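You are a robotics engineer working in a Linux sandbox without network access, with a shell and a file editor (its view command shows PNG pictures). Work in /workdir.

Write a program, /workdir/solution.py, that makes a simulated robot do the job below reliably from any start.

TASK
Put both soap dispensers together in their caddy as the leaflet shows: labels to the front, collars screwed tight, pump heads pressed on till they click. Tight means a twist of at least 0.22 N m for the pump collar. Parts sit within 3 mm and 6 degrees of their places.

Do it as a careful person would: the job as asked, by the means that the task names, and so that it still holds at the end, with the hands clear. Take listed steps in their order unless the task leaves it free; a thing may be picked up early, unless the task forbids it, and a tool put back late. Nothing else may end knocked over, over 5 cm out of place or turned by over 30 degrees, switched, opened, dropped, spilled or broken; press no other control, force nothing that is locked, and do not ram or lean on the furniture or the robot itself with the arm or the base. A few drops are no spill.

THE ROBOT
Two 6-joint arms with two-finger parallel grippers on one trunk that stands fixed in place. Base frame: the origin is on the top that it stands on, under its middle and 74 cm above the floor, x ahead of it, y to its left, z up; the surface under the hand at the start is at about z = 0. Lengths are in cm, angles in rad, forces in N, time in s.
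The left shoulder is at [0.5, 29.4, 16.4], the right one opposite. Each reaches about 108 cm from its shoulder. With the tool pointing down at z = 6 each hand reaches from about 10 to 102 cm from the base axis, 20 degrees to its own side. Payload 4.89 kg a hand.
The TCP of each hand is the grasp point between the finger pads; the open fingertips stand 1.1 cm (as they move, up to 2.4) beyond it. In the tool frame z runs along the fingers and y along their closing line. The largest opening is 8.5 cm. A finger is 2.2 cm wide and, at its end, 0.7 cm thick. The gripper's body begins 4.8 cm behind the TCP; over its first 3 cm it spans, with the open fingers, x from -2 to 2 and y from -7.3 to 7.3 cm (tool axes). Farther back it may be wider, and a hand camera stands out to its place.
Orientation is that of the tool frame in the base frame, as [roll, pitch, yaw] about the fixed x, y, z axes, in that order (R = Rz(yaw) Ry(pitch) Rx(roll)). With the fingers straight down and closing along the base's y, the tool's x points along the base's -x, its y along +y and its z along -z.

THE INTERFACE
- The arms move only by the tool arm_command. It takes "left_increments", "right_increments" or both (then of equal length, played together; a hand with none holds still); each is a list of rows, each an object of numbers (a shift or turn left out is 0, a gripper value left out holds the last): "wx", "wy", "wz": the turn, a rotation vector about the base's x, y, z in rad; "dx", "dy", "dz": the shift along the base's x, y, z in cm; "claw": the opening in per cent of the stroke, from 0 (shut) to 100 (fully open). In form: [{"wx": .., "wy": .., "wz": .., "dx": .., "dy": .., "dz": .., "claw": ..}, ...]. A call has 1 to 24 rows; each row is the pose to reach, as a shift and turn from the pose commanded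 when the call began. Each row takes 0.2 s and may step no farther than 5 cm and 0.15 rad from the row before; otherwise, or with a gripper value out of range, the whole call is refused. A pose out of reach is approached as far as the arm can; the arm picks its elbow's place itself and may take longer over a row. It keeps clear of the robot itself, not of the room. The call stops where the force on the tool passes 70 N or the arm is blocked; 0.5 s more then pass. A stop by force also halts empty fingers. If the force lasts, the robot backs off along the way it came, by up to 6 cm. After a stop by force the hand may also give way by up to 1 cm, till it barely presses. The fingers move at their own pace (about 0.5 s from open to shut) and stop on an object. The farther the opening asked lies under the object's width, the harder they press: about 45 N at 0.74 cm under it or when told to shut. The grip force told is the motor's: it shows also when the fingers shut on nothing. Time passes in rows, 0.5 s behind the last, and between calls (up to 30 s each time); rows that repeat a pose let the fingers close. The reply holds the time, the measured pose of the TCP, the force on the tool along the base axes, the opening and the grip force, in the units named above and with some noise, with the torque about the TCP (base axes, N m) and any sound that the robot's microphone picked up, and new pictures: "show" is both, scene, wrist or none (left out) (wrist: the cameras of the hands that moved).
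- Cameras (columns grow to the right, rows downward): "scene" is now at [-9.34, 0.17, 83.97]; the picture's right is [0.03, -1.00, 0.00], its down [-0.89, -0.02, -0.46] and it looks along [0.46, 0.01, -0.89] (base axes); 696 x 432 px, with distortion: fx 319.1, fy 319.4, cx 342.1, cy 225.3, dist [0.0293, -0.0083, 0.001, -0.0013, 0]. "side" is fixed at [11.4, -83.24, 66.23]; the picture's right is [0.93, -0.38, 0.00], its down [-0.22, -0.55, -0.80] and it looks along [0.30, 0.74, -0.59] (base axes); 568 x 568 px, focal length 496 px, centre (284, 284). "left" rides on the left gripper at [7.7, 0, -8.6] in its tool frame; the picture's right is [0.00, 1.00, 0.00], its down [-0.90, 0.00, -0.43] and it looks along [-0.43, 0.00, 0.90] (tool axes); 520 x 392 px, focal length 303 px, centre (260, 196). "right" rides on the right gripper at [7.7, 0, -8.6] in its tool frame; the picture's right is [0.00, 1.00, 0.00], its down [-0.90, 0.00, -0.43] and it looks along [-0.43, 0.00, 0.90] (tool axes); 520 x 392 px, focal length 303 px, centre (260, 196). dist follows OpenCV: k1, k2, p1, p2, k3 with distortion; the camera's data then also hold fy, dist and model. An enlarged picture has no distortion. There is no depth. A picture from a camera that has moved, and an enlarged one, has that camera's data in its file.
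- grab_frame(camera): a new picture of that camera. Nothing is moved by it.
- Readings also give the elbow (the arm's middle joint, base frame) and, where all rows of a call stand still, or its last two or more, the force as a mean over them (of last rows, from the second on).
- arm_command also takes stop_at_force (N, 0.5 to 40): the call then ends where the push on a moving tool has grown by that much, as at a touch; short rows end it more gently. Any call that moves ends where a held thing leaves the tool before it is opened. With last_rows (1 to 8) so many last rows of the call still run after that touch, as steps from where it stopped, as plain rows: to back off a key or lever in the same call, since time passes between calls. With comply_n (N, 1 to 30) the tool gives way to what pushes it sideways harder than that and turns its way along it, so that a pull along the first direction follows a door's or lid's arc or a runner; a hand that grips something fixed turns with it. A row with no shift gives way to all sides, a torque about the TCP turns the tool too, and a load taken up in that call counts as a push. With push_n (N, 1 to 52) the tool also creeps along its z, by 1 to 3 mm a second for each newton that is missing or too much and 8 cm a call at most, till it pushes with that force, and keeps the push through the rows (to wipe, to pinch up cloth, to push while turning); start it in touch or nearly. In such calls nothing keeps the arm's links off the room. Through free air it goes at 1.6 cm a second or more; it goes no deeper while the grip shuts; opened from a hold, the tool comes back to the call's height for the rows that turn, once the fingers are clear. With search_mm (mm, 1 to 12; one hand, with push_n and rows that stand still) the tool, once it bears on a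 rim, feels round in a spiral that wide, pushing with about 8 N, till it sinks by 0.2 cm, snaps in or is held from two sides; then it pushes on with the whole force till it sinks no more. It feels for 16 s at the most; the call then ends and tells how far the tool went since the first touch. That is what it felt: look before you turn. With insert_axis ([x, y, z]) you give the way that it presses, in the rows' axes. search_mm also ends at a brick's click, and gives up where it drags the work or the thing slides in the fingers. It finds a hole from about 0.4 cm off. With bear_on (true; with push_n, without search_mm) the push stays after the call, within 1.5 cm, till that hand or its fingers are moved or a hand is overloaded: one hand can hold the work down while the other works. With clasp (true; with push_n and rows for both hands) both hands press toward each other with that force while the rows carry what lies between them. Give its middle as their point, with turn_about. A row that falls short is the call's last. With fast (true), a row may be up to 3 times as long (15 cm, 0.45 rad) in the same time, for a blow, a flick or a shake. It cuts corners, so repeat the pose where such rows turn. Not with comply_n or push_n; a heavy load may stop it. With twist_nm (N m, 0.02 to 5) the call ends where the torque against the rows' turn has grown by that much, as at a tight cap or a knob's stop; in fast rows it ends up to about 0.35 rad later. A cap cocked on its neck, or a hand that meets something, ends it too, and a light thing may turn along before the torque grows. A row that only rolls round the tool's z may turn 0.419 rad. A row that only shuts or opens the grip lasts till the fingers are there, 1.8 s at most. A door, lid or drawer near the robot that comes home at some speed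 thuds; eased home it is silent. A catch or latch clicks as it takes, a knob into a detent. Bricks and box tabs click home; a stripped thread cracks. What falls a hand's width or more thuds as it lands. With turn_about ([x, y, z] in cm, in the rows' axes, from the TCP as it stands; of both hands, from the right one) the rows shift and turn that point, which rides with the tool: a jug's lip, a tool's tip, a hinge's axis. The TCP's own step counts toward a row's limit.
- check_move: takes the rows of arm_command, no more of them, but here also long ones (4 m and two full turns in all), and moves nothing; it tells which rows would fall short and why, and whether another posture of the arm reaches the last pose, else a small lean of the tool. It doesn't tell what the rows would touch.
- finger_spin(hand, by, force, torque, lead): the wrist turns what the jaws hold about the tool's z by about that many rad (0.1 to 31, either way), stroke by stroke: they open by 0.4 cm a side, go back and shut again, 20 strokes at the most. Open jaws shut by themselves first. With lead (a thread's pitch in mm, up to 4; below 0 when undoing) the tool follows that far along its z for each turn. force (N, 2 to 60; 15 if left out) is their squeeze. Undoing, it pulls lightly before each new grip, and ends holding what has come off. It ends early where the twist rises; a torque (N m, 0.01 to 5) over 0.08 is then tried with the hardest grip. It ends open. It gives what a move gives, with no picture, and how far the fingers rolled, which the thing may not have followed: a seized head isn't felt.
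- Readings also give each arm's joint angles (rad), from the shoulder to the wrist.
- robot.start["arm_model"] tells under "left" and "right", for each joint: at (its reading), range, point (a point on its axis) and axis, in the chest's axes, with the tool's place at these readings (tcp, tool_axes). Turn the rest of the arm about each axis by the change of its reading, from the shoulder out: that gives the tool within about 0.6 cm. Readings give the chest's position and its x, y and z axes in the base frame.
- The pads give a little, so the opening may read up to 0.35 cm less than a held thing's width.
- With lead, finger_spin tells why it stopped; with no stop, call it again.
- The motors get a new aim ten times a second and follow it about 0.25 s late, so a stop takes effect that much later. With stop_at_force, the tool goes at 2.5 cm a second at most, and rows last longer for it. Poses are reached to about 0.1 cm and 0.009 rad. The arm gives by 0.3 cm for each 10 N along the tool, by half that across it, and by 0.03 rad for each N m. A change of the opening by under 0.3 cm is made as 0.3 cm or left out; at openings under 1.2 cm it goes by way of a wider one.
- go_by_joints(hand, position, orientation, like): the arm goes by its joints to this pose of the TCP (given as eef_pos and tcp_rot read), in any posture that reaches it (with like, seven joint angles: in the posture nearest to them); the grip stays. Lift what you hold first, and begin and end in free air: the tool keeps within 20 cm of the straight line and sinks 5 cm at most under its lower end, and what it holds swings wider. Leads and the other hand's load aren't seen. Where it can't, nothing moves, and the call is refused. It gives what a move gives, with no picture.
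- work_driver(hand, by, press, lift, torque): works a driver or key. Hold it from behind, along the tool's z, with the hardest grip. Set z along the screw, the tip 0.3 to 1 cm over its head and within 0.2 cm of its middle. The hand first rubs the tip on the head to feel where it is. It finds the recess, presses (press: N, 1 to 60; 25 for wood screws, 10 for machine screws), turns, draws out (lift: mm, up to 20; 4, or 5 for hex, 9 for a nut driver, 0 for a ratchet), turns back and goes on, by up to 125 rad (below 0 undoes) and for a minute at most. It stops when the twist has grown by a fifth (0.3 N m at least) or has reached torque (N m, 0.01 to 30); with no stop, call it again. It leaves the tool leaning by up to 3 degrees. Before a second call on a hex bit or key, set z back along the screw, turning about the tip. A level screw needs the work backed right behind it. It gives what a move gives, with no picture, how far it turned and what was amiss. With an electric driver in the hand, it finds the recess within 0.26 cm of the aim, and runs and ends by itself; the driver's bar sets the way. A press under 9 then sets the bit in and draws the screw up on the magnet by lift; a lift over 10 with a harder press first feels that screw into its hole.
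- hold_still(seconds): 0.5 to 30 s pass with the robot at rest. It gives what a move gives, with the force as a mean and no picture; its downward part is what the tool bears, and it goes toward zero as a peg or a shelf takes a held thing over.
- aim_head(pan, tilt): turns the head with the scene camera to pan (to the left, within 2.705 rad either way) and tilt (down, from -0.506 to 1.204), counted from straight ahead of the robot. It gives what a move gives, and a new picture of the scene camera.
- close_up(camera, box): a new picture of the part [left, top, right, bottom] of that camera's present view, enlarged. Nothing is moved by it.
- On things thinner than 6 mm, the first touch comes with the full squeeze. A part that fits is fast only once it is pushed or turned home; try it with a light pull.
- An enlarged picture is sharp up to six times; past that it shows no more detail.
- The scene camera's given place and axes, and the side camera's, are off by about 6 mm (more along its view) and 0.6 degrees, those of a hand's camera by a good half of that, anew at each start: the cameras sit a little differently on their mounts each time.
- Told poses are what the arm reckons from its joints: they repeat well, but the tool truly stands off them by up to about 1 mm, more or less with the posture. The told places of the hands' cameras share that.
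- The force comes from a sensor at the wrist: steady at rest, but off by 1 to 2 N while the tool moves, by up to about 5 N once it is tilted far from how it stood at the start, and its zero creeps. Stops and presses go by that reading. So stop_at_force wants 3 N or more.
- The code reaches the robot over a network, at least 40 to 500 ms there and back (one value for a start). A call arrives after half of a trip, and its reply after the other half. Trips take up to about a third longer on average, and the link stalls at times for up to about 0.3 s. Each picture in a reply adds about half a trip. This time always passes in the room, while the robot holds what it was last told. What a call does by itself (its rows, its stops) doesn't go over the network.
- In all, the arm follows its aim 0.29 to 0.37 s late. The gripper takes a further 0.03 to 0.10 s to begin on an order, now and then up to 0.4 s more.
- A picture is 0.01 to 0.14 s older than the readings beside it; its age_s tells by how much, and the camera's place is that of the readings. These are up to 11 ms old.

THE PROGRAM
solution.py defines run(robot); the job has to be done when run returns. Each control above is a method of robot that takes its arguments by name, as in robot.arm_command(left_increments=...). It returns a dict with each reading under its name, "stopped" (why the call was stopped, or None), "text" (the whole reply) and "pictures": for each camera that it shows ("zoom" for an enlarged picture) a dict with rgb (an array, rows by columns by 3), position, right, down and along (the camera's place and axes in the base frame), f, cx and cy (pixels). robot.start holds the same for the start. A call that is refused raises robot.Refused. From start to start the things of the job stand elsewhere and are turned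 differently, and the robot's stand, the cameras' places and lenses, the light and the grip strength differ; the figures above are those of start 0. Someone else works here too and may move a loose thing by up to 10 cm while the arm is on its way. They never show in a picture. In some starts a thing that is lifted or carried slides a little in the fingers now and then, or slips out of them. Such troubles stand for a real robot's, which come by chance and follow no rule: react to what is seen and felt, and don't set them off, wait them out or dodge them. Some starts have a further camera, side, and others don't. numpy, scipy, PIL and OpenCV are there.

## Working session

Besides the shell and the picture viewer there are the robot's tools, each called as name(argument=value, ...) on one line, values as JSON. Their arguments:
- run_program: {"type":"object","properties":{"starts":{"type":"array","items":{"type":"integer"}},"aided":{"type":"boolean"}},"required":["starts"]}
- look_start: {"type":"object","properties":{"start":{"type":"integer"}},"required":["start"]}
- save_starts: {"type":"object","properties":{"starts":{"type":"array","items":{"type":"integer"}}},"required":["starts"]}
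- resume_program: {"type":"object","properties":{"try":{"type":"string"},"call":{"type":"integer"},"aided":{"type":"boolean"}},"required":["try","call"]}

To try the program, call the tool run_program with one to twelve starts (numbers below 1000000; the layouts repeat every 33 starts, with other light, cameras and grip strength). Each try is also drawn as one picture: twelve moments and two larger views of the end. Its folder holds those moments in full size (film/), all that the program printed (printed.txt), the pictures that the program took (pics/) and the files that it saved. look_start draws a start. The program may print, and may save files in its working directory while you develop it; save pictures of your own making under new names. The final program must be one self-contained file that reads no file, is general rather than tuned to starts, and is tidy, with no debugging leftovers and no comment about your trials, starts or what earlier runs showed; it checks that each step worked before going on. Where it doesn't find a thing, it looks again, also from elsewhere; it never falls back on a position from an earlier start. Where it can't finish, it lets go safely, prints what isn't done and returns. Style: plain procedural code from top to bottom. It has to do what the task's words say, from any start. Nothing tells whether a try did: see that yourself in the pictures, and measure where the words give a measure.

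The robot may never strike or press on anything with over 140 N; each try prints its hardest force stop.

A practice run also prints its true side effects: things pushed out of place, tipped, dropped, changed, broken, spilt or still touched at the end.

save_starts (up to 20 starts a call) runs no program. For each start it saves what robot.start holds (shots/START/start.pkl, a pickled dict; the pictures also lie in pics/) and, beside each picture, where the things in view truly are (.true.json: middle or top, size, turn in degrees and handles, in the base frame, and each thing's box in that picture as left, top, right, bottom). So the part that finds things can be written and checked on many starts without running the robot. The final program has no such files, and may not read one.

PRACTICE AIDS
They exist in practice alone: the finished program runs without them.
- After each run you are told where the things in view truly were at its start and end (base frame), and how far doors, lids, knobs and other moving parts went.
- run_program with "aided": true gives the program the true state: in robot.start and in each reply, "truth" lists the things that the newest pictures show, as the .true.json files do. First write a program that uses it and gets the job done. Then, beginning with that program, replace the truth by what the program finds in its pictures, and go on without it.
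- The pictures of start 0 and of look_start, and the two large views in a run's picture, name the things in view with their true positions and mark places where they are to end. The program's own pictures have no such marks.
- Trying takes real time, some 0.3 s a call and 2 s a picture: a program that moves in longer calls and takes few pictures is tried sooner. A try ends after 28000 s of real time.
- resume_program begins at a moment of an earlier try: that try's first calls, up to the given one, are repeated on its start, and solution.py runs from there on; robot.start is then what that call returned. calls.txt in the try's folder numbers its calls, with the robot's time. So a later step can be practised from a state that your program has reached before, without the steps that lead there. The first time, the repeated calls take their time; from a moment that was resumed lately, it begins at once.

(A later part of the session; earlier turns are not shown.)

```bash
cd /workdir && cat src/a_geometry.py src/b_vision.py
```

```text
import collections
import functools
import itertools
from types import SimpleNamespace

import cv2
import numpy as np
from scipy.spatial import ConvexHull
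from scipy.spatial.transform import Rotation

HANDS = ('left', 'right')
X, Y, Z = np.eye(3)
S = SimpleNamespace()                   # the robot, its last reply and all that is known of the bench


# ---------------------------------------------------------------- frames

def unit(v):
    v = np.asarray(v, float)
    return v / (np.sqrt((v * v).sum(-1, keepdims=True)) + 1e-12)


def frame(place=(0, 0, 0), turn=(0, 0, 0)):
    T = np.eye(4)
    T[:3, :3] = cv2.Rodrigues(np.asarray(turn, float))[0]
    T[:3, 3] = place
    return T


def frame_from_axes(place, axes):
    return frame(place, Rotation.from_matrix(np.transpose(axes)).as_rotvec())


def turned(axis, degrees):
    return frame(turn=axis * np.radians(degrees))


def turn_of(T):
    return Rotation.from_matrix(T[:3, :3]).as_rotvec()


def inverse(T):
    back = T.copy()
    back[:3, :3] = T[:3, :3].T
    back[:3, 3] = -T[:3, 3] @ T[:3, :3]
    return back


def apply(T, points):
    return np.asarray(points, float) @ T[:3, :3].T + T[:3, 3]


def nudged(T, shift, turn, pivot):
    """T turned about the pivot and then shifted, all in the outer frame."""
    return frame(pivot + shift, turn) @ frame(-pivot) @ T


def angle_between(a, b):
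    return np.degrees(np.arccos(np.clip(unit(a) @ unit(b), -1, 1)))


def gap_between(A, B):
    return np.linalg.norm(A[:3, 3] - B[:3, 3])


def is_near(A, B, shift, turn):
    return gap_between(A, B) < shift and np.linalg.norm(turn_of(A @ inverse(B))) < turn


def yaw_of(T):
    return np.degrees(np.arctan2(T[1, 0], T[0, 0]))


def aligning(a, b):
    """The shortest turn that takes the direction a to b."""
    return unit(np.cross(a, b)) * np.radians(angle_between(a, b))


def spread(reach, step):
    return np.linspace(-reach, reach, 2 * int(round(reach / step)) + 1)


def grid(*axes):
    return np.stack(np.meshgrid(*axes, indexing='ij'), -1).reshape(-1, len(axes)).astype(float)


# ---------------------------------------------------------------- shapes
# A shape is a set of convex solids. Its z is its upright axis, its x its front, its origin under its foot.

GREY, DARK, WHITE = (0, -1.8, -1.8), (-0.5, -1.0, -1.0), (0.4, -1.5, -1.5)
AMBER, GREEN, PALE, BLACK, NEUTRAL = (0, 4, 0), (0, -1.6, 0), (2, 0, 0), (-2, 0, 0), (0, 0, 0)


def ring(z, radius, half_x=0, half_y=0, sides=40):
    """A circle, or with half_x and half_y a rectangle of those half sizes with corners of that radius."""
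    a = (np.arange(sides) + 0.5) * 2 * np.pi / sides
    core = np.maximum([half_x - radius, half_y - radius], 0)
    round_part = np.c_[np.cos(a), np.sin(a)]
    return np.c_[np.sign(round_part) * core + radius * round_part, np.full(sides, z)]


def lathe(*profile, sides=40):
    return np.vstack([ring(*step, sides=sides) for step in profile])


def oblong(z, half_x, half_y, x=0, y=0):
    return np.array([(x + i * half_x, y + j * half_y, z) for i, j in ((1, 1), (-1, 1), (-1, -1), (1, -1))])


def bore_lines(height, radius, chamfer):
    """The rims of a chamfered hole along z, as seen from above and from below."""
    inner = [ring(z, radius) for z in (chamfer, height - chamfer)]
    return ([(path, Z) for path in (ring(height, radius + chamfer), *inner)]
            + [(path, -Z) for path in (ring(0, radius + chamfer), *inner)])


def planes_of(points):
    return np.unique(ConvexHull(points).equations.round(5), axis=0)


def edges_of(points, bend):
    """Rows of start, end, the normals of both faces and whether the edge shows from any side."""
    hull = ConvexHull(points)
    normals = hull.equations[:, :3]
    rows = []
    for i, k in itertools.product(range(len(normals)), range(3)):
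        j = hull.neighbors[i, k]
        if i < j and normals[i] @ normals[j] < 0.99999:
            a, b = hull.points[np.delete(hull.simplices[i], k)]
            rows.append(np.r_[a, b, normals[i], normals[j], angle_between(normals[i], normals[j]) > bend])
    return rows


def make_shape(solids, lines=(), plain=(), bore=0, bend=25, tint=NEUTRAL, tint_aloft=NEUTRAL, spacing=0.15, faint_below=-1):
    """lines: (closed path, normal of its face). plain: solids whose edges aren't looked for. bore: radius of a hole along z.
    tint: weights of log brightness, log red/green and log green/blue that tell the thing from wood.
    tint_aloft: the same for a thing in the hand or on a bottle. faint_below: edges under this height hardly show against wood."""
    rows = [row for points in solids for row in edges_of(points, bend)]
    rows += [np.r_[a, b, normal, normal, 1] for path, normal in lines for a, b in zip(path, np.roll(path, 1, 0))]
    samples = []
    for row in rows:
        span = row[3:6] - row[:3]
        count = max(1, int(round(np.linalg.norm(span) / spacing)))
        samples += [np.r_[row[:3] + span * (i + 0.5) / count, unit(span), row[6:], np.linalg.norm(span) / count]
                    for i in range(count)]
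    samples = np.reshape(samples, (-1, 14))
    side_a, side_b = (np.c_[normals, -(normals * samples[:, :3]).sum(1)] for normals in (samples[:, 6:9], samples[:, 9:12]))
    solids = [np.asarray(points, float) for points in (*solids, *plain)]
    corners = np.vstack(solids)
    middle = (corners.min(0) + corners.max(0)) / 2
    return SimpleNamespace(solids=solids, planes=[planes_of(points) for points in solids], corners=corners, middle=middle,
                           radius=np.linalg.norm(corners - middle, axis=1).max(), height=corners[:, 2].max(), bore=bore,
                           point=samples[:, :3], tangent=samples[:, 3:6], side_a=side_a, side_b=side_b,
                           sharp=samples[:, 12] > 0, length=samples[:, 13], clear=samples[:, 2] > faint_below,
                           tint=np.array(tint, 'f4'), tint_aloft=np.array(tint_aloft, 'f4'))


POCKETS = {'amber bottle': -4.6, 'green bottle': 4.6}
CADDY_FLOOR, CADDY_TOP, BOARD_TOP = 0.8, 3.6, 1.0
RACK_PLACES = [(-7.5, -4.5, 1.4), (-7.5, 4.5, 1.4)]
BOTTLE = [np.vstack([lathe((0, 0.8, 2.68, 2.68), (9.18, 0.8, 2.68, 2.68), (9.39, 0.7, 2.51, 2.51), sides=16), ring(9.6, 1.4, sides=16)]),
          lathe((9.4, 1.4), (11.3, 1.4))]
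STEM = [lathe((10.14, 0.385), (13.29, 0.385), (13.4, 0.285), sides=24)]
MOUTH = [(ring(11.3, 1.4), Z), (ring(11.3, 1.1), Z)]
SHAPES = {
    'caddy': make_shape([], [(oblong(CADDY_TOP, 4.4, 9), Z)] + [(oblong(CADDY_TOP, 2.78, 2.78, y=y), Z) for y in POCKETS.values()],
                        [grid((-4.4, 4.4), (-9, 9), (0, CADDY_TOP))], spacing=0.4),
    'bottle board': make_shape([grid((-10, 10), (-10, 10), (0, BOARD_TOP))], tint=PALE, spacing=1),
    'pump board': make_shape([grid((-11, 11), (-11, 11), (0, BOARD_TOP)), grid((-8.95, -6.05), (-7.1, 7.1), (10.6, 11.4))],
                             plain=[grid((-8.5, -6.5), (-1.5, 1.5), (BOARD_TOP, 10.6))], tint=PALE, spacing=1),
    'leaflet': make_shape([[(x - back, y, z) for x, z in ((9.65, 0), (-3.8, 26.5)) for y in (-21, 21) for back in (0, 0.4)]],
                          plain=[[(x, y, z) for x, z in ((9.2, 0), (-9.65, 0), (-4.2, 26.2)) for y in (-21, 21)]], tint=GREY, spacing=1.5),
    'basket': make_shape([lathe((0, 3.5, 15, 10.5), (6.5, 4, 16, 11.5), sides=16)], tint=(0.8, 0, 1.2), spacing=1.5),
    'amber bottle': make_shape(BOTTLE, MOUTH, bend=180, tint=AMBER, tint_aloft=AMBER, spacing=0.4),
    'green bottle': make_shape(BOTTLE, MOUTH, bend=180, tint=GREEN, tint_aloft=GREEN, spacing=0.4),
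    'label': make_shape([grid((2.69, 2.7), (-1.75, 1.75), (4.25, 7.75))], tint=PALE, tint_aloft=PALE),
    'seal': make_shape([lathe((0.63, 1.39), (0.8, 1.39)), lathe((0, 1.05), (0.63, 1.05))],
                       bore_lines(0.8, 0.775, 0.07), bore=0.775, tint=GREY, tint_aloft=PALE),
    'insert': make_shape([*STEM, lathe((10, 1.29), (10.14, 1.29)), lathe((6.5, 0.225), (7.3, 0.675), (10, 0.675), sides=24),
                          lathe((0, 0.225), (6.5, 0.225), sides=16)], tint=WHITE, faint_below=6.5),
    'stem': make_shape(STEM, spacing=0.1),
    'collar': make_shape([lathe((0, 1.75), (2, 1.74))], [(ring(2, 0.425), Z), (ring(0, 1.45), -Z)], tint=AMBER),
    'sleeve': make_shape([lathe((0, 0.717), (0.04, 0.757), (1.16, 0.757), (1.2, 0.717))],
                         bore_lines(1.2, 0.42, 0.09), bore=0.42, tint=GREY, spacing=0.1),
    'head': make_shape([lathe((1.2, 1.3), (2, 1.3), (2.2, 1.1)), lathe((0, 0.75), (1.2, 0.75)),
                        grid((1, 3.95), (-0.39, 0.39), (1.38, 1.93))], tint=DARK, tint_aloft=BLACK),
    'arm base': make_shape([], plain=[lathe((0, 7.6), (2, 7.6), sides=16), lathe((0, 6.1), (22.5, 6.1), sides=16)]),
    'mast': make_shape([], plain=[grid((-11, 9), (-5.3, 5.3), (0, 13)), np.r_[ring(10, 3, sides=8), ring(80, 3, sides=8) - 12.5 * X],
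                                  grid((-22, -1), (-11, 11), (72, 95))]),
    'walls': make_shape([], plain=[grid((-99, 99), (90, 130), (0, 150)), grid((38, 80), (-99, 130), (0, 150)),
                                   [(x, y, z) for x, z in ((17, 74), (17, 150), (40, 150), (40, 62)) for y in (-99, 130)]]),
    'unknown': make_shape([], plain=[grid((14, 70), (-15, 70), (0, 15)), grid((50, 70), (-40, 45), (0, 27))]),
}


def fingertip(gap):
    """How far the fingertips stand beyond the TCP at that opening."""
    return np.sqrt(5.71 ** 2 - (gap / 2 - 0.49) ** 2) - 3.25


@functools.lru_cache(None)
def gripper_shape(gap):
    """The fingers and the palm in the tool frame, as far as the hand camera can see them."""
    tip, y = fingertip(gap), gap / 2
    finger = [grid((-1.1, 1.1), (y, y + 0.7), (tip - 3.75, tip)), grid((-0.8, 0.8), (y + 0.7, y + 1.35), (tip - 3.75, tip - 0.5)),
              np.array([(x, *p) for x in (-1.8, 1.8) for p in ((y + 0.2, tip - 3.6), (y + 3.1, tip - 4.2), (7, -8), (1, -8))])]
    return make_shape([], plain=finger + [points * (1, -1, 1) for points in finger] + [grid((-2, 2), (-3, 3), (-10, -4.8))])


def make_thing(kind, pose):
    return SimpleNamespace(kind=kind, shape=SHAPES[kind], pose=pose, score=0.0, tried=[], clicked=False)


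def middle_of(thing):
    return apply(thing.pose, thing.shape.middle)


def lowest_of(thing):
    return apply(thing.pose, thing.shape.corners)[:, 2].min()


def is_aloft(shape, pose):
    return apply(pose, shape.corners)[:, 2].min() > 2.0


def tilt_of(pose):
    return angle_between(pose[:3, 2], Z)


def planes_in(things):
    """The planes of all the things' solids in the outer frame, solid by solid."""
    return [planes @ back for thing in things for back in [inverse(thing.pose)] for planes in thing.shape.planes]


def screened(points, eye, solids, grown=-0.03):
    """For each point and each solid, grown by so much: whether the solid hides the point from the eye."""
    if not solids:
        return np.zeros((len(points), 0), bool)
    planes, firsts = np.vstack(solids), np.cumsum([0] + [len(planes) for planes in solids[:-1]])
    start = planes[:, :3] @ points.T + (planes[:, 3:] - grown)
    slope = planes[:, :3] @ (eye - points).T + 1e-9
    crossing = -start / slope
    enters = np.maximum.reduceat(np.where(slope < 0, crossing, 0), firsts)
    leaves = np.minimum.reduceat(np.where(slope > 0, crossing, 1), firsts)
    return (np.maximum(enters, 0) < np.minimum(leaves, 1)).T


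def self_screened(points, eye, shape):
    hidden = screened(points, eye, shape.planes).any(1)
    if shape.bore:
        mouth = shape.height - 0.1 if eye[2] > 0 else 0.1
        leaving = points + (eye - points) * ((mouth - points[:, 2:]) / (eye[2] - points[:, 2:])).clip(0, 1)
        hidden &= np.maximum(np.hypot(*points.T[:2]), np.hypot(*leaving.T[:2])) > shape.bore + 0.02
    return hidden


def outline(shape, pose, eye, screens, count, faint=False):
    """Up to that many points on the edges that the eye sees past the screens, in the shape's frame.
    With them their directions, outward normals (0 off the silhouette), the length per point and the share that is seen."""
    local_eye = apply(inverse(pose), eye)
    a, b = (side[:, :3] @ local_eye + side[:, 3] > 0 for side in (shape.side_a, shape.side_b))
    seen = np.flatnonzero(np.where(shape.sharp, a | b, a != b) & (shape.clear | faint))
    run = np.cumsum(shape.length[seen])
    if not len(seen):
        return SimpleNamespace(point=np.zeros((0, 3)))
    seen = seen[np.searchsorted(run, (np.arange(count) + 0.5) / count * run[-1])]
    points, ray = shape.point[seen], unit(local_eye - shape.point[seen])
    outward = unit(np.cross(shape.tangent[seen], ray))
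    outward *= np.sign((outward * (shape.side_a[seen] + shape.side_b[seen])[:, :3]).sum(1))[:, None]
    hidden, inner = self_screened(np.r_[points, points + 0.15 * outward - ray * 2 * shape.radius], local_eye, shape).reshape(2, -1)
    outward[(a == b)[seen] | inner] = 0
    free = ~hidden & ~screened(apply(pose, points), eye, screens).any(1)
    return SimpleNamespace(point=points[free], tangent=shape.tangent[seen][free], outward=outward[free], length=run[-1] / count,
                           share=free.sum() / max(1, (~hidden).sum()))

# ---------------------------------------------------------------- pictures

def camera_pose(picture):
    return frame_from_axes(picture['position'], [picture['right'], picture['down'], picture['along']])


def make_view(hand, picture, gap):
    """A picture with its colour and edge maps. Edges are kept as doubled-angle vectors."""
    smooth = cv2.GaussianBlur(picture['rgb'].astype('f4'), (0, 0), 1.0)
    level = cv2.GaussianBlur(smooth, (0, 0), 4) + 10
    gx, gy = (cv2.Sobel(smooth, -1, *order, scale=1 / 8) / level for order in ((1, 0), (0, 1)))
    edges = np.dstack([(gx * gx - gy * gy).sum(2), (2 * gx * gy).sum(2)])
    r, g, b = np.moveaxis(np.log(smooth + 6), 2, 0)
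    told = camera_pose(picture)
    fingers = SimpleNamespace(shape=gripper_shape(round(gap, 1)), pose=told @ inverse(S.mount[hand]))
    return SimpleNamespace(hand=hand, told=told, f=picture['f'], centre=np.array([picture['cx'], picture['cy']]) - 0.5,
                           size=np.array(smooth.shape[1::-1]), colour=np.dstack([(r + g + b) / 3, r - g, g - b]), edges=edges,
                           fingers=fingers, maps={})


def eye_pose(view):
    return view.told @ S.correction[view.hand]


def project(view, points):
    local = apply(inverse(eye_pose(view)), points)
    return local[..., :2] / np.maximum(local[..., 2:], 0.1) * view.f + view.centre


def pixels_per_cm(view, point):
    return view.f / max(apply(inverse(eye_pose(view)), point)[2], 1.0)


def in_picture(view, pixels, border=3):
    inside = (pixels > border) & (pixels < view.size - 1 - border)
    return inside[..., 0] & inside[..., 1]


def sample(image, pixels):
    """The image's values at a two-dimensional array of pixels."""
    return cv2.remap(image, np.ascontiguousarray(pixels, 'f4'), None, cv2.INTER_LINEAR, borderMode=cv2.BORDER_REPLICATE)


def saturated(power):
    return power / (power + 0.04 ** 2)


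def across(edges, normals):
    """How strongly the sampled edge vectors run across the normals."""
    x, y = normals[..., 0], normals[..., 1]
    return edges[..., 0] * (x * x - y * y) + edges[..., 1] * 2 * x * y


def blurred_edges(view, blur):
    """Edges thinned to lines, then spread so that a clear one gives about 1 within the blur (pixels)."""
    if 'thin' not in view.maps:
        power = np.linalg.norm(view.edges, axis=2)
        angle = np.arctan2(view.edges[..., 1], view.edges[..., 0]) / 2
        here, step = np.dstack(np.meshgrid(*map(np.arange, view.size))), np.dstack([np.cos(angle), np.sin(angle)])
        crest = (power >= sample(power, here + step)) & (power > sample(power, here - step))
        view.maps['thin'] = view.edges * (crest * saturated(power) / (power + 1e-12))[..., None]
    blur = 1.3 ** round(np.log(max(blur, 0.8)) / np.log(1.3))
    if blur not in view.maps:
        view.maps[blur] = cv2.GaussianBlur(view.maps['thin'], (0, 0), blur) * np.float32(2.5 * blur)
    return view.maps[blur]


def cover(view, things, margin=4):
    """A mask that is 0 where the fingers or the things are in the picture and 1 elsewhere."""
    mask = np.ones(view.size[::-1], 'f4')
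    for thing in (view.fingers, *things):
        for points in thing.shape.solids:
            corners = project(view, apply(thing.pose, points)).clip(-9000, 9000).astype('i4')
            cv2.fillConvexPoly(mask, cv2.convexHull(corners), 0)
    mask[[0, -1]] = mask[:, [0, -1]] = 0
    return cv2.erode(mask, np.ones((2 * margin + 1,) * 2, 'u1'))


# ---------------------------------------------------------------- matching shapes to pictures

def sights(middle, radius, views, others):
    """The views that take in a ball at that place, each with the solids that may hide some of it."""
    found, solids = [], planes_in(others)
    for view in views:
        if in_picture(view, project(view, middle), -radius * pixels_per_cm(view, middle)):
            around = solids + planes_in([view.fingers])
            near = screened(middle[None], eye_pose(view)[:3, 3], around, radius)[0]
            found.append((view, list(itertools.compress(around, near))))
    return found


def support(shape, pose, shifts, view, edge, blur):
    """For each shift of the pose and each point of the edge: its pixel, and how well edges and colour bear it out (up to 1)."""
    back = inverse(eye_pose(view))
    to_eye = back @ pose
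    local = (apply(to_eye, edge.point) + (shifts @ back[:3, :3].T)[:, None]).astype('f4')
    rays = local[..., :2] / np.maximum(local[..., 2:], 1)
    pixels = rays * np.float32(view.f) + view.centre.astype('f4')
    along = (edge.tangent @ to_eye[:3, :3].T).astype('f4')
    normals = (along[:, :2] - rays * along[:, 2:])[..., ::-1] * np.float32([1, -1])
    scale = pixels_per_cm(view, apply(pose, shape.middle))
    value = (across(sample(blurred_edges(view, blur * scale), pixels), normals) / (normals ** 2).sum(2)).clip(0, 1)
    rim, tint = edge.outward.any(1), shape.tint_aloft if is_aloft(shape, pose) else shape.tint
    if tint.any() and rim.any():
        out = (edge.outward[rim] @ to_eye[:3, :3].T).astype('f4')
        out = (out[:, :2] - rays[:, rim] * out[:, 2:]) * np.float32(max(1.5, (blur + 0.03 * shape.radius) * scale))
        contrast = (sample(view.colour, pixels[:, rim] - out) - sample(view.colour, pixels[:, rim] + out)) @ tint
        value[:, rim] = (value[:, rim] + contrast.clip(-1, 1)) / 2
    return pixels, value


def rate(shape, pose, shifts, seen_in, blur, strict=False):
    """How well the shape shows in the sights, for each shift of the pose: 0 (not) to 1.
    strict: the weaker half of the silhouette counts as much as all the rest."""
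    total, weight, most = np.zeros(len(shifts)), np.zeros(len(shifts)), 0
    for view, screens in seen_in:
        edge = outline(shape, pose, eye_pose(view)[:3, 3], screens, 72, is_aloft(shape, pose))
        if len(edge.point) > 3:
            pixels, value = support(shape, pose, shifts, view, edge, blur)
            inside, scale = in_picture(view, pixels), pixels_per_cm(view, apply(pose, shape.middle))
            rim = np.sort(value[0, inside[0] & edge.outward.any(1)])
            if strict and len(rim) > 3:
                value = (value + rim[:len(rim) // 2].mean()) / 2
            total += (value * inside).mean(1) * edge.share * scale
            weight += inside.mean(1) * edge.share * scale
            most = max(most, scale)
    return total / (weight + 0.25 * most + 1e-9)


def score_of(thing, seen_in):
    return rate(thing.shape, thing.pose, np.zeros((1, 3)), seen_in, 0.03, strict=True)[0]


def outlines(thing, seen_in):
    edges = [(view, outline(thing.shape, thing.pose, eye_pose(view)[:3, 3], screens, 130, faint=True)) for view, screens in seen_in]
    return [(view, edge) for view, edge in edges if len(edge.point) > 3]


def measure(thing, view, edge, reach):
    """For each edge point: the point, the gradient of its pixel offset by its place, the offset to the nearest edge, a weight."""
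    pose = eye_pose(view)
    to_eye = inverse(pose) @ thing.pose
    local, along = apply(to_eye, edge.point), edge.tangent @ to_eye[:3, :3].T
    depth = np.maximum(local[:, 2:], 1)
    rays, scale = local[:, :2] / depth, view.f / depth
    pixels, along = rays * view.f + view.centre, (along[:, :2] - rays * along[:, 2:]) * scale
    span = edge.length * np.hypot(*along.T) * in_picture(view, pixels)
    along = unit(along)
    normals = along[:, ::-1] * (1, -1)
    sigma = max(1.2, reach * scale.mean())
    steps = spread(2.5 * sigma + 1.5, 1)
    line = (pixels[:, None] + steps[:, None] * normals[:, None]).astype('f4')
    edges = sum(sample(view.edges, line + (k * along[:, None]).astype('f4')) for k in (-1.5, 0, 1.5)) / 3
    strength = np.sqrt(np.maximum(across(edges, normals[:, None]), 0))
    before, at, after = strength[:, :-2], strength[:, 1:-1], strength[:, 2:]
    merit = ((at >= before) & (at > after)) * saturated(at ** 2) * np.exp(-0.5 * (steps[1:-1] / sigma) ** 2)
    best = np.arange(len(local)), merit.argmax(1)
    before, at, after = before[best], at[best], after[best]
    offsets = steps[1:-1][best[1]] + ((after - before) / (2 * np.maximum(2 * at - before - after, 1e-9))).clip(-1, 1) * (steps[1] - steps[0])
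    slopes = (np.c_[normals, -(normals * rays).sum(1)] * scale) @ pose[:3, :3].T
    return apply(thing.pose, edge.point), slopes, offsets, merit[best] * span / (span.sum() / 40 + 6) / sigma ** 2


def fit(thing, seen_in, give, reach, axes=np.eye(3)):
    """Moves the thing onto its edges. give: how far it may shift (cm) and turn (rad) along each of the axes."""
    prior, moved = np.diag(1 / np.square(give)), np.zeros(6)
    for steps in ((1, 0.7, 0.5), (0.35, 0.25, 0.15), (0.08, 0, 0)):
        edges = outlines(thing, seen_in)
        for step in steps:
            pivot = middle_of(thing)
            normal, pull = prior.copy(), -prior @ moved
            for view, edge in edges:
                points, slopes, offsets, weights = measure(thing, view, edge, step * reach)
                J = np.hstack([slopes @ axes, np.cross(points - pivot, slopes) @ axes])
                normal += J.T * weights @ J
                pull += J.T * weights @ offsets
            change = np.linalg.solve(normal, pull)
            moved += change
            thing.pose = nudged(thing.pose, axes @ change[:3], axes @ change[3:], pivot)
    thing.score = score_of(thing, seen_in)
    return thing.score


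def refit(thing, seen_in, spans, give, axes=np.eye(3)):
    """Looks for the fitted thing up to so many cm off along each of the axes, and moves it if it shows clearly better there."""
    step = min(0.25, 0.12 * thing.shape.radius)
    shifts = grid(*[spread(span, step) for span in spans]) @ axes.T
    rival = make_thing(thing.kind, frame(shifts[rate(thing.shape, thing.pose, shifts, seen_in, 0.5 * step).argmax()]) @ thing.pose)
    if fit(rival, seen_in, give, step, axes) > thing.score + 0.06:
        thing.pose, thing.score = rival.pose, rival.score
    return thing.score


def fit_mount(hand, caddy, seen_in):
    """Finds how the camera sits on the hand, together with the caddy's place, from views at several wrist angles."""
    caddy.score = 0
    refit(caddy, seen_in[:1], (2, 2, 0), (1, 1, 0.003, 0.0005, 0.0005, 0.1))
    shifts = grid(spread(1.6, 0.2), spread(1.6, 0.2), [0])
    offsets = shifts @ eye_pose(seen_in[0][0])[:3, :3]
    best = np.argmax(sum(rate(caddy.shape, caddy.pose, shifts - offsets @ eye_pose(sight[0])[:3, :3].T, [sight], 0.15) for sight in seen_in))
    caddy.pose, S.correction[hand] = frame(shifts[best]) @ caddy.pose, S.correction[hand] @ frame(offsets[best])
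    prior = np.diag(1 / np.square([1, 1, 0.02, 0.001, 0.001, 0.1] + [0.4, 0.4, 0.6] + [0.005] * 3))
    moved = np.zeros(12)
    for step in np.r_[0.3 * 0.75 ** np.arange(9), 0, 0, 0]:
        pivot = middle_of(caddy)
        normal, pull = prior.copy(), -prior @ moved
        for view, edge in outlines(caddy, seen_in):
            points, slopes, offsets, weights = measure(caddy, view, edge, step)
            R, eye = eye_pose(view)[:3, :3], eye_pose(view)[:3, 3]
            J = np.hstack([slopes, np.cross(points - pivot, slopes), -slopes @ R, -np.cross(points - eye, slopes) @ R])
            normal += J.T * weights @ J
            pull += J.T * weights @ offsets
        change = np.linalg.solve(normal, pull)
        moved += change
        caddy.pose = nudged(caddy.pose, change[:3], change[3:6], pivot)
        S.correction[hand] = S.correction[hand] @ frame(change[6:9], change[9:])
    return [score_of(caddy, [sight]) for sight in seen_in]
```

```bash
cd /workdir && cat src/c_find.py src/d_arms.py
```

```text
# ---------------------------------------------------------------- finding things

FREE = (1, 1, 1, 0.3, 0.3, 0.3)
LEVEL = (1, 1, 0.003, 0.0005, 0.0005, 0.3)
BOARDS = ('bottle board', 'pump board')
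FIXTURES = {'caddy': ((18, 48), (-25, 35), 50), 'pump board': ((22, 48), (-42, 12), 20), 'bottle board': ((22, 48), (10, 56), 25),
            'leaflet': ((44, 70), (-20, 32), 20), 'basket': ((24, 48), (-70, -26), 12)}


def of_kind(*kinds):
    return [thing for thing in S.things if thing.kind in kinds]


def all_but(*things):
    return [other for other in S.things if not any(other is thing for thing in things)]


def sights_of(thing, views, reach=0.5):
    return sights(middle_of(thing), thing.shape.radius + reach, views, all_but(thing))


def depth_in(thing, points):
    """The points' distances from the thing, at the least; below 0 inside it."""
    local = apply(inverse(thing.pose), points)
    return np.min([(local @ planes[:, :3].T + planes[:, 3]).max(1) for planes in thing.shape.planes], axis=0)


def ground_under(place):
    """The height of what a thing at that place would lie on."""
    for caddy, y in itertools.product(of_kind('caddy'), POCKETS.values()):
        if np.abs(apply(inverse(caddy.pose), place)[:2] - (0, y)).max() < 2.2:
            return CADDY_FLOOR
    for kinds, top in ((['caddy'], CADDY_TOP), (BOARDS, BOARD_TOP)):
        if any(depth_in(thing, [(*place[:2], top - 0.5)])[0] < 0 for thing in of_kind(*kinds)):
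            return top
    return 0.0


def resting(shape, turn, place, ground):
    """The pose with that turn, its middle over the place and its lowest point on the ground."""
    pose = turn.copy()
    pose[:3, 3] = 0
    pose[:3, 3] = np.r_[(place - apply(pose, shape.middle))[:2], ground - apply(pose, shape.corners)[:, 2].min()]
    return pose


def find_fixture(kind, views, others):
    """Searches the bench for a piece of furniture that faces the robot."""
    shape, (x_range, y_range, yaw_reach) = SHAPES[kind], FIXTURES[kind]
    centre = np.array([np.mean(x_range), np.mean(y_range), 0])
    places = grid(np.arange(*x_range), np.arange(*y_range), [0])
    for other in others:
        places = places[depth_in(other, places + 0.5 * Z) > np.abs(shape.corners[:, :2]).max(0).min() - 3]
    shifts = places - centre
    masks, found = [cover(view, []) for view in views], []
    for yaw in 180 + spread(yaw_reach, 70 / shape.radius):
        pose = frame(centre) @ turned(Z, yaw)
        edge = outline(shape, pose, centre + (-20, 0, 200), [], 60)
        total, weight = 0, 15
        for view, mask in zip(views, masks):
            pixels, value = support(shape, pose, shifts, view, edge, 0.6)
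            shown = sample(mask, pixels)
            total, weight = total + (value * shown).sum(1), weight + shown.sum(1)
        found.append(((total / weight).max(), frame(shifts[(total / weight).argmax()]) @ pose))
    things = [make_thing(kind, pose) for _, pose in sorted(found, key=lambda entry: -entry[0])[:3]]
    return max(things, key=lambda thing: fit(thing, sights(middle_of(thing), shape.radius, views, others), LEVEL, 0.8))


def blobs(kind, views, count):
    """The places where the kind's colour stands out most from its surroundings."""
    shape, step = SHAPES[kind], 0.3
    xs, ys = np.arange(2, 72, step), np.arange(-62, 74, step)
    size, heights = (2.0, (2.7, 5.7)) if kind in POCKETS else (min(0.45 * shape.radius, 0.8), (1.0, 2.0))
    masks = [cover(view, [thing for thing in S.things if thing.kind not in (*BOARDS, 'walls')]) for view in views]
    found = []
    for z in heights:
        cells = grid(xs, ys, [z]).reshape(len(xs), len(ys), 3)
        total = weight = 0
        for view, mask in zip(views, masks):
            pixels = project(view, cells)
            seen = sample(mask, pixels)
            value = sample(view.colour @ shape.tint, pixels) * seen
            near, far = ([cv2.GaussianBlur(image, (0, 0), k * size / step) + 1e-6 for image in (value, seen)] for k in (1, 2.5))
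            share = near[1] * seen
            total, weight = total + share * (near[0] / near[1] - far[0] / far[1]), weight + share
        response = total / (weight + 0.3)
        peaks = (response == cv2.dilate(response, np.ones((int(3 * size / step) | 1,) * 2))) & (response > 0.04)
        found += zip(response[peaks], cells[peaks])
    places = []
    for _, place in sorted(found, key=lambda entry: -entry[0]):
        if all(np.hypot(*(place - other)[:2]) > 2 * size for other in places):
            places.append(place)
    return places[:count]


def attitudes(kind, tilt):
    """Turns in which a thing of that kind may lie at that tilt."""
    if tilt in (0, 180):
        spins = range(0, 90, 15) if kind in POCKETS else range(0, 360, 15) if kind == 'head' else [0]
        return [turned(Z, spin) @ turned(Y, tilt) for spin in spins]
    rolls = (0, 45) if kind in POCKETS and tilt < 90 else (90, 270) if (kind, tilt) == ('head', 90) else [0]
    headings = range(0, 360, 10 if kind == 'insert' else 30 if tilt < 50 and kind != 'head' else 18)
    return [turned(Z, heading) @ turned(Y, tilt) @ turned(Z, roll) for heading in headings for roll in rolls]


def settle(thing, seen_in, reach):
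    """Fits the thing freely; where it comes out close to lying flat on the ground, that is taken as the likelier pose."""
    fit(thing, seen_in, FREE, reach)
    faces = (-Z, X, -X, Y, -Y) if thing.kind in POCKETS else (-Z, Z)
    down = min((thing.pose[:3, :3] @ face for face in faces), key=lambda normal: normal[2])
    if not seen_in or lowest_of(thing) > 5 or angle_between(down, -Z) > (6 if thing.kind in POCKETS else 25):
        return thing.score
    middle, level = middle_of(thing), frame(turn=aligning(down, -Z)) @ thing.pose
    ray = sum(unit(eye_pose(view)[:3, 3] - middle) for view, _ in seen_in)
    grounds = (RACK_PLACES[0][2], 2.3) if thing.kind == 'insert' else {ground_under(middle + 0.4 * way) for way in (X, -X, Y, -Y)}
    thing.score *= 0.88 if thing.kind in POCKETS else 0.6 if thing.kind == 'sleeve' else 0.75
    for ground in grounds:
        flat = make_thing(thing.kind, resting(thing.shape, level, middle, ground))
        lift = (middle_of(flat) - middle)[2]
        flat.pose[:2, 3] += ray[:2] / ray[2] * lift
        if abs(lift) < 2 and fit(flat, seen_in, LEVEL, 0.5 * reach) > thing.score:
            thing.pose, thing.score = flat.pose, flat.score
    return thing.score


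def identify(kind, place, views, tilts, reach, others, ground=None):
    """The thing of that kind near the place that suits the views best."""
    shape, ground = SHAPES[kind], ground or ground_under(place)
    step = min(0.7, 0.2 * shape.radius)
    shifts = grid(spread(reach, step), spread(reach, step), [0])
    seen_in = sights(np.r_[place[:2], ground + shape.middle[2]], shape.radius + reach, views, others)
    guesses = []
    for tilt in tilts:
        poses = [resting(shape, turn, place, ground) for turn in attitudes(kind, tilt)]
        scores = np.array([rate(shape, pose, shifts, seen_in, 0.5 * step) for pose in poses])
        which, shift = np.unravel_index(scores.argmax(), scores.shape)
        guesses.append((scores.max(), make_thing(kind, frame(shifts[shift]) @ poses[which])))
    best = max(score for score, _ in guesses)
    return max((thing for score, thing in guesses if score >= best - 0.25 * abs(best)), key=lambda thing: settle(thing, seen_in, 0.7 * step))


TILTS = {'amber bottle': (0, 18, 40, 62, 90), 'green bottle': (0, 18, 40, 62, 90), 'seal': (0, 45, 135, 180),
         'collar': (0, 30, 90, 180), 'sleeve': (0, 90), 'head': (0, 25, 90, 180), 'insert': (90,)}


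def find_parts(kind, views, count):
    """What may be parts of that kind, the clearest first. Tipped poses are tried where upright ones don't make up the count."""
    reach = 3.0 if kind in POCKETS else 0.35 * SHAPES[kind].radius + 0.3
    racked = [make_thing(kind, board.pose @ frame(place)) for board in of_kind('pump board') for place in RACK_PLACES if kind == 'insert']
    racked = [insert for insert in racked if fit(insert, sights_of(insert, views), LEVEL, 0.2) > 0.14]
    if len(racked) >= count:
        return sorted(racked, key=lambda thing: -thing.score)
    places = blobs(kind, views, 2 if kind in POCKETS else 7)
    found = [identify(kind, place, views, TILTS[kind][:None if kind in POCKETS else 1], reach, S.things) for place in places]
    for i in np.argsort([-thing.score for thing in found]):
        if sum(thing.score > 0.3 for thing in found) < count and found[i].score < 0.3 and kind not in POCKETS:
            found[i] = identify(kind, places[i], views, TILTS[kind], reach, S.things)
    return sorted(racked + found, key=lambda thing: -thing.score)


def label_signs(bottle, views):
    """For the bottle's front, left, back and right: above 0 where the label shows, below 0 where the side is seen bare, else 0."""
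    signs = np.zeros(4)
    for side in range(4):
        label = make_thing('label', bottle.pose @ turned(Z, 90 * side))
        points = apply(label.pose, grid([2.7], spread(1.75, 0.9), 6 + spread(1.75, 0.9)))
        shifts = grid([0], spread(0.2, 0.1), spread(0.2, 0.1)) @ label.pose[:3, :3].T
        for view, screens in sights(middle_of(label), label.shape.radius, views, all_but(bottle)):
            eye = eye_pose(view)[:3, 3]
            slant = unit(eye - middle_of(label)) @ label.pose[:3, 0]
            shown = np.mean(in_picture(view, project(view, points)) & ~screened(points, eye, screens).any(1))
            if slant > 0.25 and shown > 0.6:
                score = rate(label.shape, label.pose, shifts, [(view, screens)], 0.05).max()
                signs[side] += (score - 0.33) * slant * pixels_per_cm(view, middle_of(label))
    return signs


# ---------------------------------------------------------------- the arms and the room they need
# The robot is taken as balls: rows of x, y, z and radius.

TURNING = [0, 1, 3, 4, 5, 6]
DOWNWARD = turned(Y, 180)
SNUG, ROOMY = 0.08, 2.0
SHY = 1.0                               # the robot keeps at least so far from itself


def tool_pose(hand):
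    return frame(S.reply[hand + '_eef_pos'], Rotation.from_euler('xyz', S.reply[hand + '_tcp_rot']).as_rotvec())


def joints_of(hand):
    return np.array(S.reply[hand + '_joint angles'])[TURNING]


def gap_of(hand):
    return S.reply[hand + '_finger_gap']


def other_hand(hand):
    return HANDS[hand == 'left']


def beads(start, end, radius):
    count = int(np.linalg.norm(np.subtract(end, start)) / radius) + 2
    return np.c_[np.linspace(start, end, count), np.full(count, radius)]


def make_arm(hand):
    start, model = S.robot.start, S.robot.start['arm_model'][hand]
    chest = frame_from_axes(start['chest position'], start['chest axes'])
    tool = chest @ frame_from_axes(model['tcp'], model['tool_axes'])
    points, axes = apply(chest, np.array(model['point'])[TURNING]), unit(np.array(model['axis'])[TURNING] @ chest[:3, :3].T)
    twists = np.zeros((6, 4, 4))
    twists[:, :3, :3], twists[:, :3, 3] = np.cross(np.eye(3), axes[:, None]), np.cross(points, axes)
    base, shoulder, elbow, wrist, knee, heel = points
    side, corner = unit(shoulder - base), knee + axes[4] * (axes[4] @ (heel - knee))
    parts = [beads(base + 4 * side, shoulder + 2 * side, 6.3),
             np.r_[beads(shoulder, elbow + 13 * side, 5.5), beads(elbow + 2 * side, elbow + 14 * side, 5.8)],
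             np.r_[beads(elbow, wrist, 4.3), beads(elbow, elbow + 6 * unit(wrist - elbow), 6.0)],
             beads(wrist - 2.5 * side, knee, 4.8),
             np.r_[beads(knee, corner, 4.6), beads(corner - 2 * tool[:3, 2], corner + 2 * tool[:3, 2], 4.6)]]
    limits = np.array(model['range'])[TURNING] + (0.1, -0.1)
    limits[2], limits[4] = limits[2] + (0.17, 0.06), (0.4, np.pi - 0.4)
    return SimpleNamespace(at=np.array(model['at'])[TURNING], limits=limits, points=points, axes=axes, twists=twists, tool=tool,
                           balls=np.vstack(parts), link=np.repeat(range(5), [len(part) for part in parts]), barred=[])


def link_poses(arm, joints):
    """For each posture, how each link has moved from the model's posture."""
    turn = (np.atleast_2d(joints) - arm.at).T[..., None, None]
    twists = arm.twists[:, None]
    steps = np.eye(4) + np.sin(turn) * twists + (1 - np.cos(turn)) * (twists @ twists)
    return np.stack(list(itertools.accumulate(steps, np.matmul)), 1)


def carried_by(poses, points):
    return (poses[..., :3, :3] @ points[..., :3, None])[..., 0] + poses[..., :3, 3]


def postures(hand, poses):
    """Joint angles for each of the tool poses, elbow up as at the start, and whether they reach it."""
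    arm = S.arms[hand]
    joints = np.tile(arm.at, (len(poses), 1))
    for _ in range(30):
        links = link_poses(arm, joints)
        tools = links[:, 5] @ arm.tool
        turn = Rotation.from_matrix(poses[:, :3, :3] @ tools[:, :3, :3].swapaxes(1, 2)).as_rotvec()
        error = np.c_[poses[:, :3, 3] - tools[:, :3, 3], 20 * turn]
        if np.abs(error).max() < 0.005:
            break
        axes = (links[..., :3, :3] @ arm.axes[..., None])[..., 0]
        J = np.dstack([np.cross(axes, tools[:, None, :3, 3] - carried_by(links, arm.points)), 20 * axes])
        step = np.linalg.solve(J @ J.swapaxes(1, 2) + 0.5 * np.eye(6), J @ error[..., None])[..., 0]
        joints += step / np.maximum(1, 2.5 * np.abs(step).max(1, keepdims=True))
        joints[:, :5] = joints[:, :5].clip(*arm.limits[:5].T)
    joints[:, 5] = (joints[:, 5] + np.pi) % (2 * np.pi) - np.pi
    return joints, (np.abs(error).max(1) < 0.05) & (np.abs(joints[:, 5]) < arm.limits[5, 1])


@functools.lru_cache(None)
def gripper_balls(gap):
    tip, y = fingertip(gap), gap / 2
    finger = [beads((x, y + 0.35, tip - 0.35), (x, y + 0.35, tip - 3.4), 0.35)[::2] for x in (-0.75, -0.25, 0.25, 0.75)]
    finger += [beads((x, y + 0.95, tip - 0.95), (x, y + 0.95, tip - 3.4), 0.4)[::2] for x in (-0.4, 0.4)]
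    finger += [beads((x, y + 1.3, tip - 4.8), (x, y + 2.2, tip - 4.8), 1.15) for x in (-0.8, 0.8)]
    finger += [beads((x, y + 2.4, tip - 5.8), (x, 5.1 + 0.11 * gap, -7.7 - 0.1 * gap), 1.35) for x in (-0.7, 0.7)]
    finger = np.vstack(finger)
    palm = [beads((x, -2.2, -5.5), (x, 2.2, -5.5), 0.8)[::2] for x in (-1.3, 0, 1.3)] + [beads((0, -2.2, -8), (0, 2.2, -8), 2.5)]
    body = [beads((0, 0, -12.5), (0, 0, -21), 4.1), np.c_[grid((-4.2, 5.2), [0], (-9.8, -11.4)), np.full(4, 1.9)],
            np.c_[grid((7.7, 9.1), (-0.5, 0.5), (-9.5, -11)), np.full(8, 1.7)]]
    return np.vstack([finger, finger * (1, -1, 1, 1), *palm, *body])


def is_holding(hand):
    return bool(S.held) and S.held.hand == hand


def tool_balls(hand, gap):
    """The gripper and what it holds, in the tool frame. Fingers that hold a part open by 1.2 cm at the most."""
    if not is_holding(hand):
        return gripper_balls(round(gap, 1))
    points = apply(S.held.grip, S.held.shape.point[::len(S.held.shape.point) // 70 + 1])
    return np.r_[gripper_balls(round(min(gap, S.held.gap + 1.2), 1)), np.c_[points, np.zeros(len(points))]]


def room_among(things, centres, radii, reach=ROOMY + 1):
    """How far each ball is from the nearest of the things, up to the reach."""
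    shape = centres.shape[:-1]
    centres, radii = centres.reshape(-1, 3), np.broadcast_to(radii, shape).ravel()
    room = np.full(len(centres), reach)
    for thing in things:
        corners = apply(thing.pose, thing.shape.corners)
        outside = np.maximum(corners.min(0) - centres, centres - corners.max(0)).clip(0)
        distance = np.sqrt(np.einsum('ij,ij->i', outside, outside))
        near = np.flatnonzero(distance - radii < reach)
        if len(near):
            depth = depth_in(thing, centres[near])
            room[near] = np.minimum(room[near], np.where(distance[near] > 0, np.maximum(depth, distance[near]), depth) - radii[near])
    return room.reshape(shape)


def room_between(centres, radii, other_centres, other_radii):
    squares = ((centres ** 2).sum(-1)[..., None] + (other_centres ** 2).sum(-1)[..., None, :]
               - 2 * centres @ other_centres.swapaxes(-1, -2))
    return (np.sqrt(squares.clip(0)) - other_radii).min(-1) - radii


def tool_room(poses, gap, things, floor=0):
    """For each tool pose, how far the gripper is from the things and the floor."""
    balls = gripper_balls(round(gap, 1))
    centres = carried_by(poses[:, None], balls)
    return np.minimum(room_among(things, centres, balls[:, 3]), centres[..., 2] - balls[:, 3] - floor).min(1)


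def body_of(hand, poses, joints, gap):
    """The arm's and the tool's balls: their centres for each tool pose, their radii and their links."""
    arm, balls = S.arms[hand], tool_balls(hand, gap)
    centres = np.hstack([carried_by(link_poses(arm, joints)[:, arm.link], arm.balls), carried_by(poses[:, None], balls)])
    return centres, np.r_[arm.balls[:, 3], balls[:, 3]], np.r_[arm.link, np.full(len(balls), 5)]


def room_at(hand, poses, joints, gap, things, other_pose=None):
    """For each tool pose: the room of each ball of that arm from the rest of the robot, then from the things and the bench top."""
    centres, radii, link = body_of(hand, poses, joints, gap)
    outer = np.minimum(room_among([thing for thing in things if thing.kind != 'arm base'], centres, radii), centres[..., 2] - radii)
    inner = np.full(outer.shape, ROOMY + 1)
    inner[:, link > 1] = room_among(of_kind('arm base'), centres[:, link > 1], radii[link > 1] + SHY)
    for far, near in ((link > 2, link < 2), (link == 5, link == 2)):
        inner[:, far] = np.minimum(inner[:, far], room_between(centres[:, far], radii[far] + SHY, centres[:, near], radii[near]))
    if other_pose is not None:
        other = other_hand(hand)
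        other_centres, other_radii, _ = body_of(other, other_pose[None], postures(other, other_pose[None])[0], gap_of(other))
        inner = np.minimum(inner, room_between(centres, radii + SHY, other_centres[0], other_radii.clip(5)))
    return np.hstack([inner, outer])


def effort(hand, poses, gap, things):
    """For each tool pose, how far, cramped and awkward it is for that arm; infinite where it can't be taken."""
    poses = np.reshape(poses, (-1, 4, 4))
    cost = np.full(len(poses), np.inf)
    joints, reached = postures(hand, poses)
    if reached.any():
        poses, joints, arm = poses[reached], joints[reached], S.arms[hand]
        room = room_at(hand, poses, joints, gap, things)
        way = np.abs(joints - joints_of(hand)) @ (0.6, 0.2, 0.2, 0.2, 0.2, 0.15)
        cramped = 2 * (ROOMY - room[:, :-len(tool_balls(hand, gap))].min(1)).clip(0)
        awkward = (np.abs(joints[:, [0, 4, 5]] - (0, np.pi / 2, 0)) - (0.7, 0.6, 2.2)).clip(0) @ (4, 2, 2)
        barred = [any(np.abs(posture - other).max() < width for other, width in arm.barred) for posture in joints]
        cost[reached] = np.where((room.min(1) <= SNUG) | barred, np.inf, way + cramped + awkward)
    return cost


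def straight(start, goal, step=4.4, angle=0.135):
    """Poses along the straight way, no farther apart than that."""
    shift, turn = goal[:3, 3] - start[:3, 3], turn_of(goal @ inverse(start))
    count = int(max(np.linalg.norm(shift) / step, np.linalg.norm(turn) / angle)) + 1
    return [nudged(start, shift * k / count, turn * k / count, start[:3, 3]) for k in range(1, count + 1)]


def swing(hand, start, goal):
    """Poses along the way on which the joints turn evenly from one posture to the other."""
    arm = S.arms[hand]
    fine = link_poses(arm, np.linspace(start, goal, 300))[:, 5] @ arm.tool
    shifts = np.linalg.norm(np.diff(fine[:, :3, 3], axis=0), axis=1)
    turns = Rotation.from_matrix(fine[1:, :3, :3] @ fine[:-1, :3, :3].swapaxes(1, 2)).magnitude()
    run = np.cumsum(np.maximum(shifts / 4.1, turns / 0.125))
    count = int(run[-1]) + 1
    return list(fine[1:][np.searchsorted(run, np.arange(1, count + 1) / count * run[-1] - 1e-9)])


def raised(pose, balls, level, way=Z):
    """The pose, moved that way if need be till the balls are above the level."""
    return frame(way / max(way[2], 0.5) * max(0, level - (apply(pose, balls[:, :3])[:, 2] - balls[:, 3]).min())) @ pose


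def route(hand, goal, gap, other_pose):
    """Tool poses that lead to the goal clear of everything, with the other hand at that pose: up, across and down.
    A narrow way is taken only if there is no roomy one. None if there is no way."""
    start, balls, things = tool_pose(hand), tool_balls(hand, gap), all_but(S.held)
    middle = frame((38, 22 if hand == 'left' else -22, 38)) @ DOWNWARD
    levels = ([0] if gap_between(start, goal) < 5 else []) + [19, 27, 35, 10]
    courses = [(level, []) for level in levels] + [(level, [middle]) for level in (19, 30, 0)]
    ways = [(Z, Z)] + ([(-start[:3, 2], -goal[:3, 2])] if max(start[2, 2], goal[2, 2]) > -0.99 else [])
    narrow, narrowest = None, 0.6
    for (level, via), (leaving, coming) in itertools.product(courses, ways):
        stations = np.array([raised(start, balls, level, leaving), *via, raised(goal, balls, level, coming)])
        joints = postures(hand, stations)[0]
        poses = [start] + (straight(start, stations[0]) if gap_between(start, stations[0]) > 0.1 else [])
        for here, there in zip(joints, joints[1:]):
            poses += swing(hand, here, there)
        poses = np.array(poses + straight(poses[-1], goal))
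        joints, reached = postures(hand, poses)
        room = room_at(hand, poses, joints, gap, things, other_pose)
        if room[-1].min() <= 0:
            break
        least = room[room < np.minimum(room[0], room[-1]) - 0.3].min(initial=ROOMY)
        if reached[3:].all() and np.abs(np.diff(joints, axis=0)).max() < 0.8:
            if least > ROOMY - 0.3:
                return list(poses[1:])
            if least > narrowest:
                narrow, narrowest = list(poses[1:]), least
    return narrow
```

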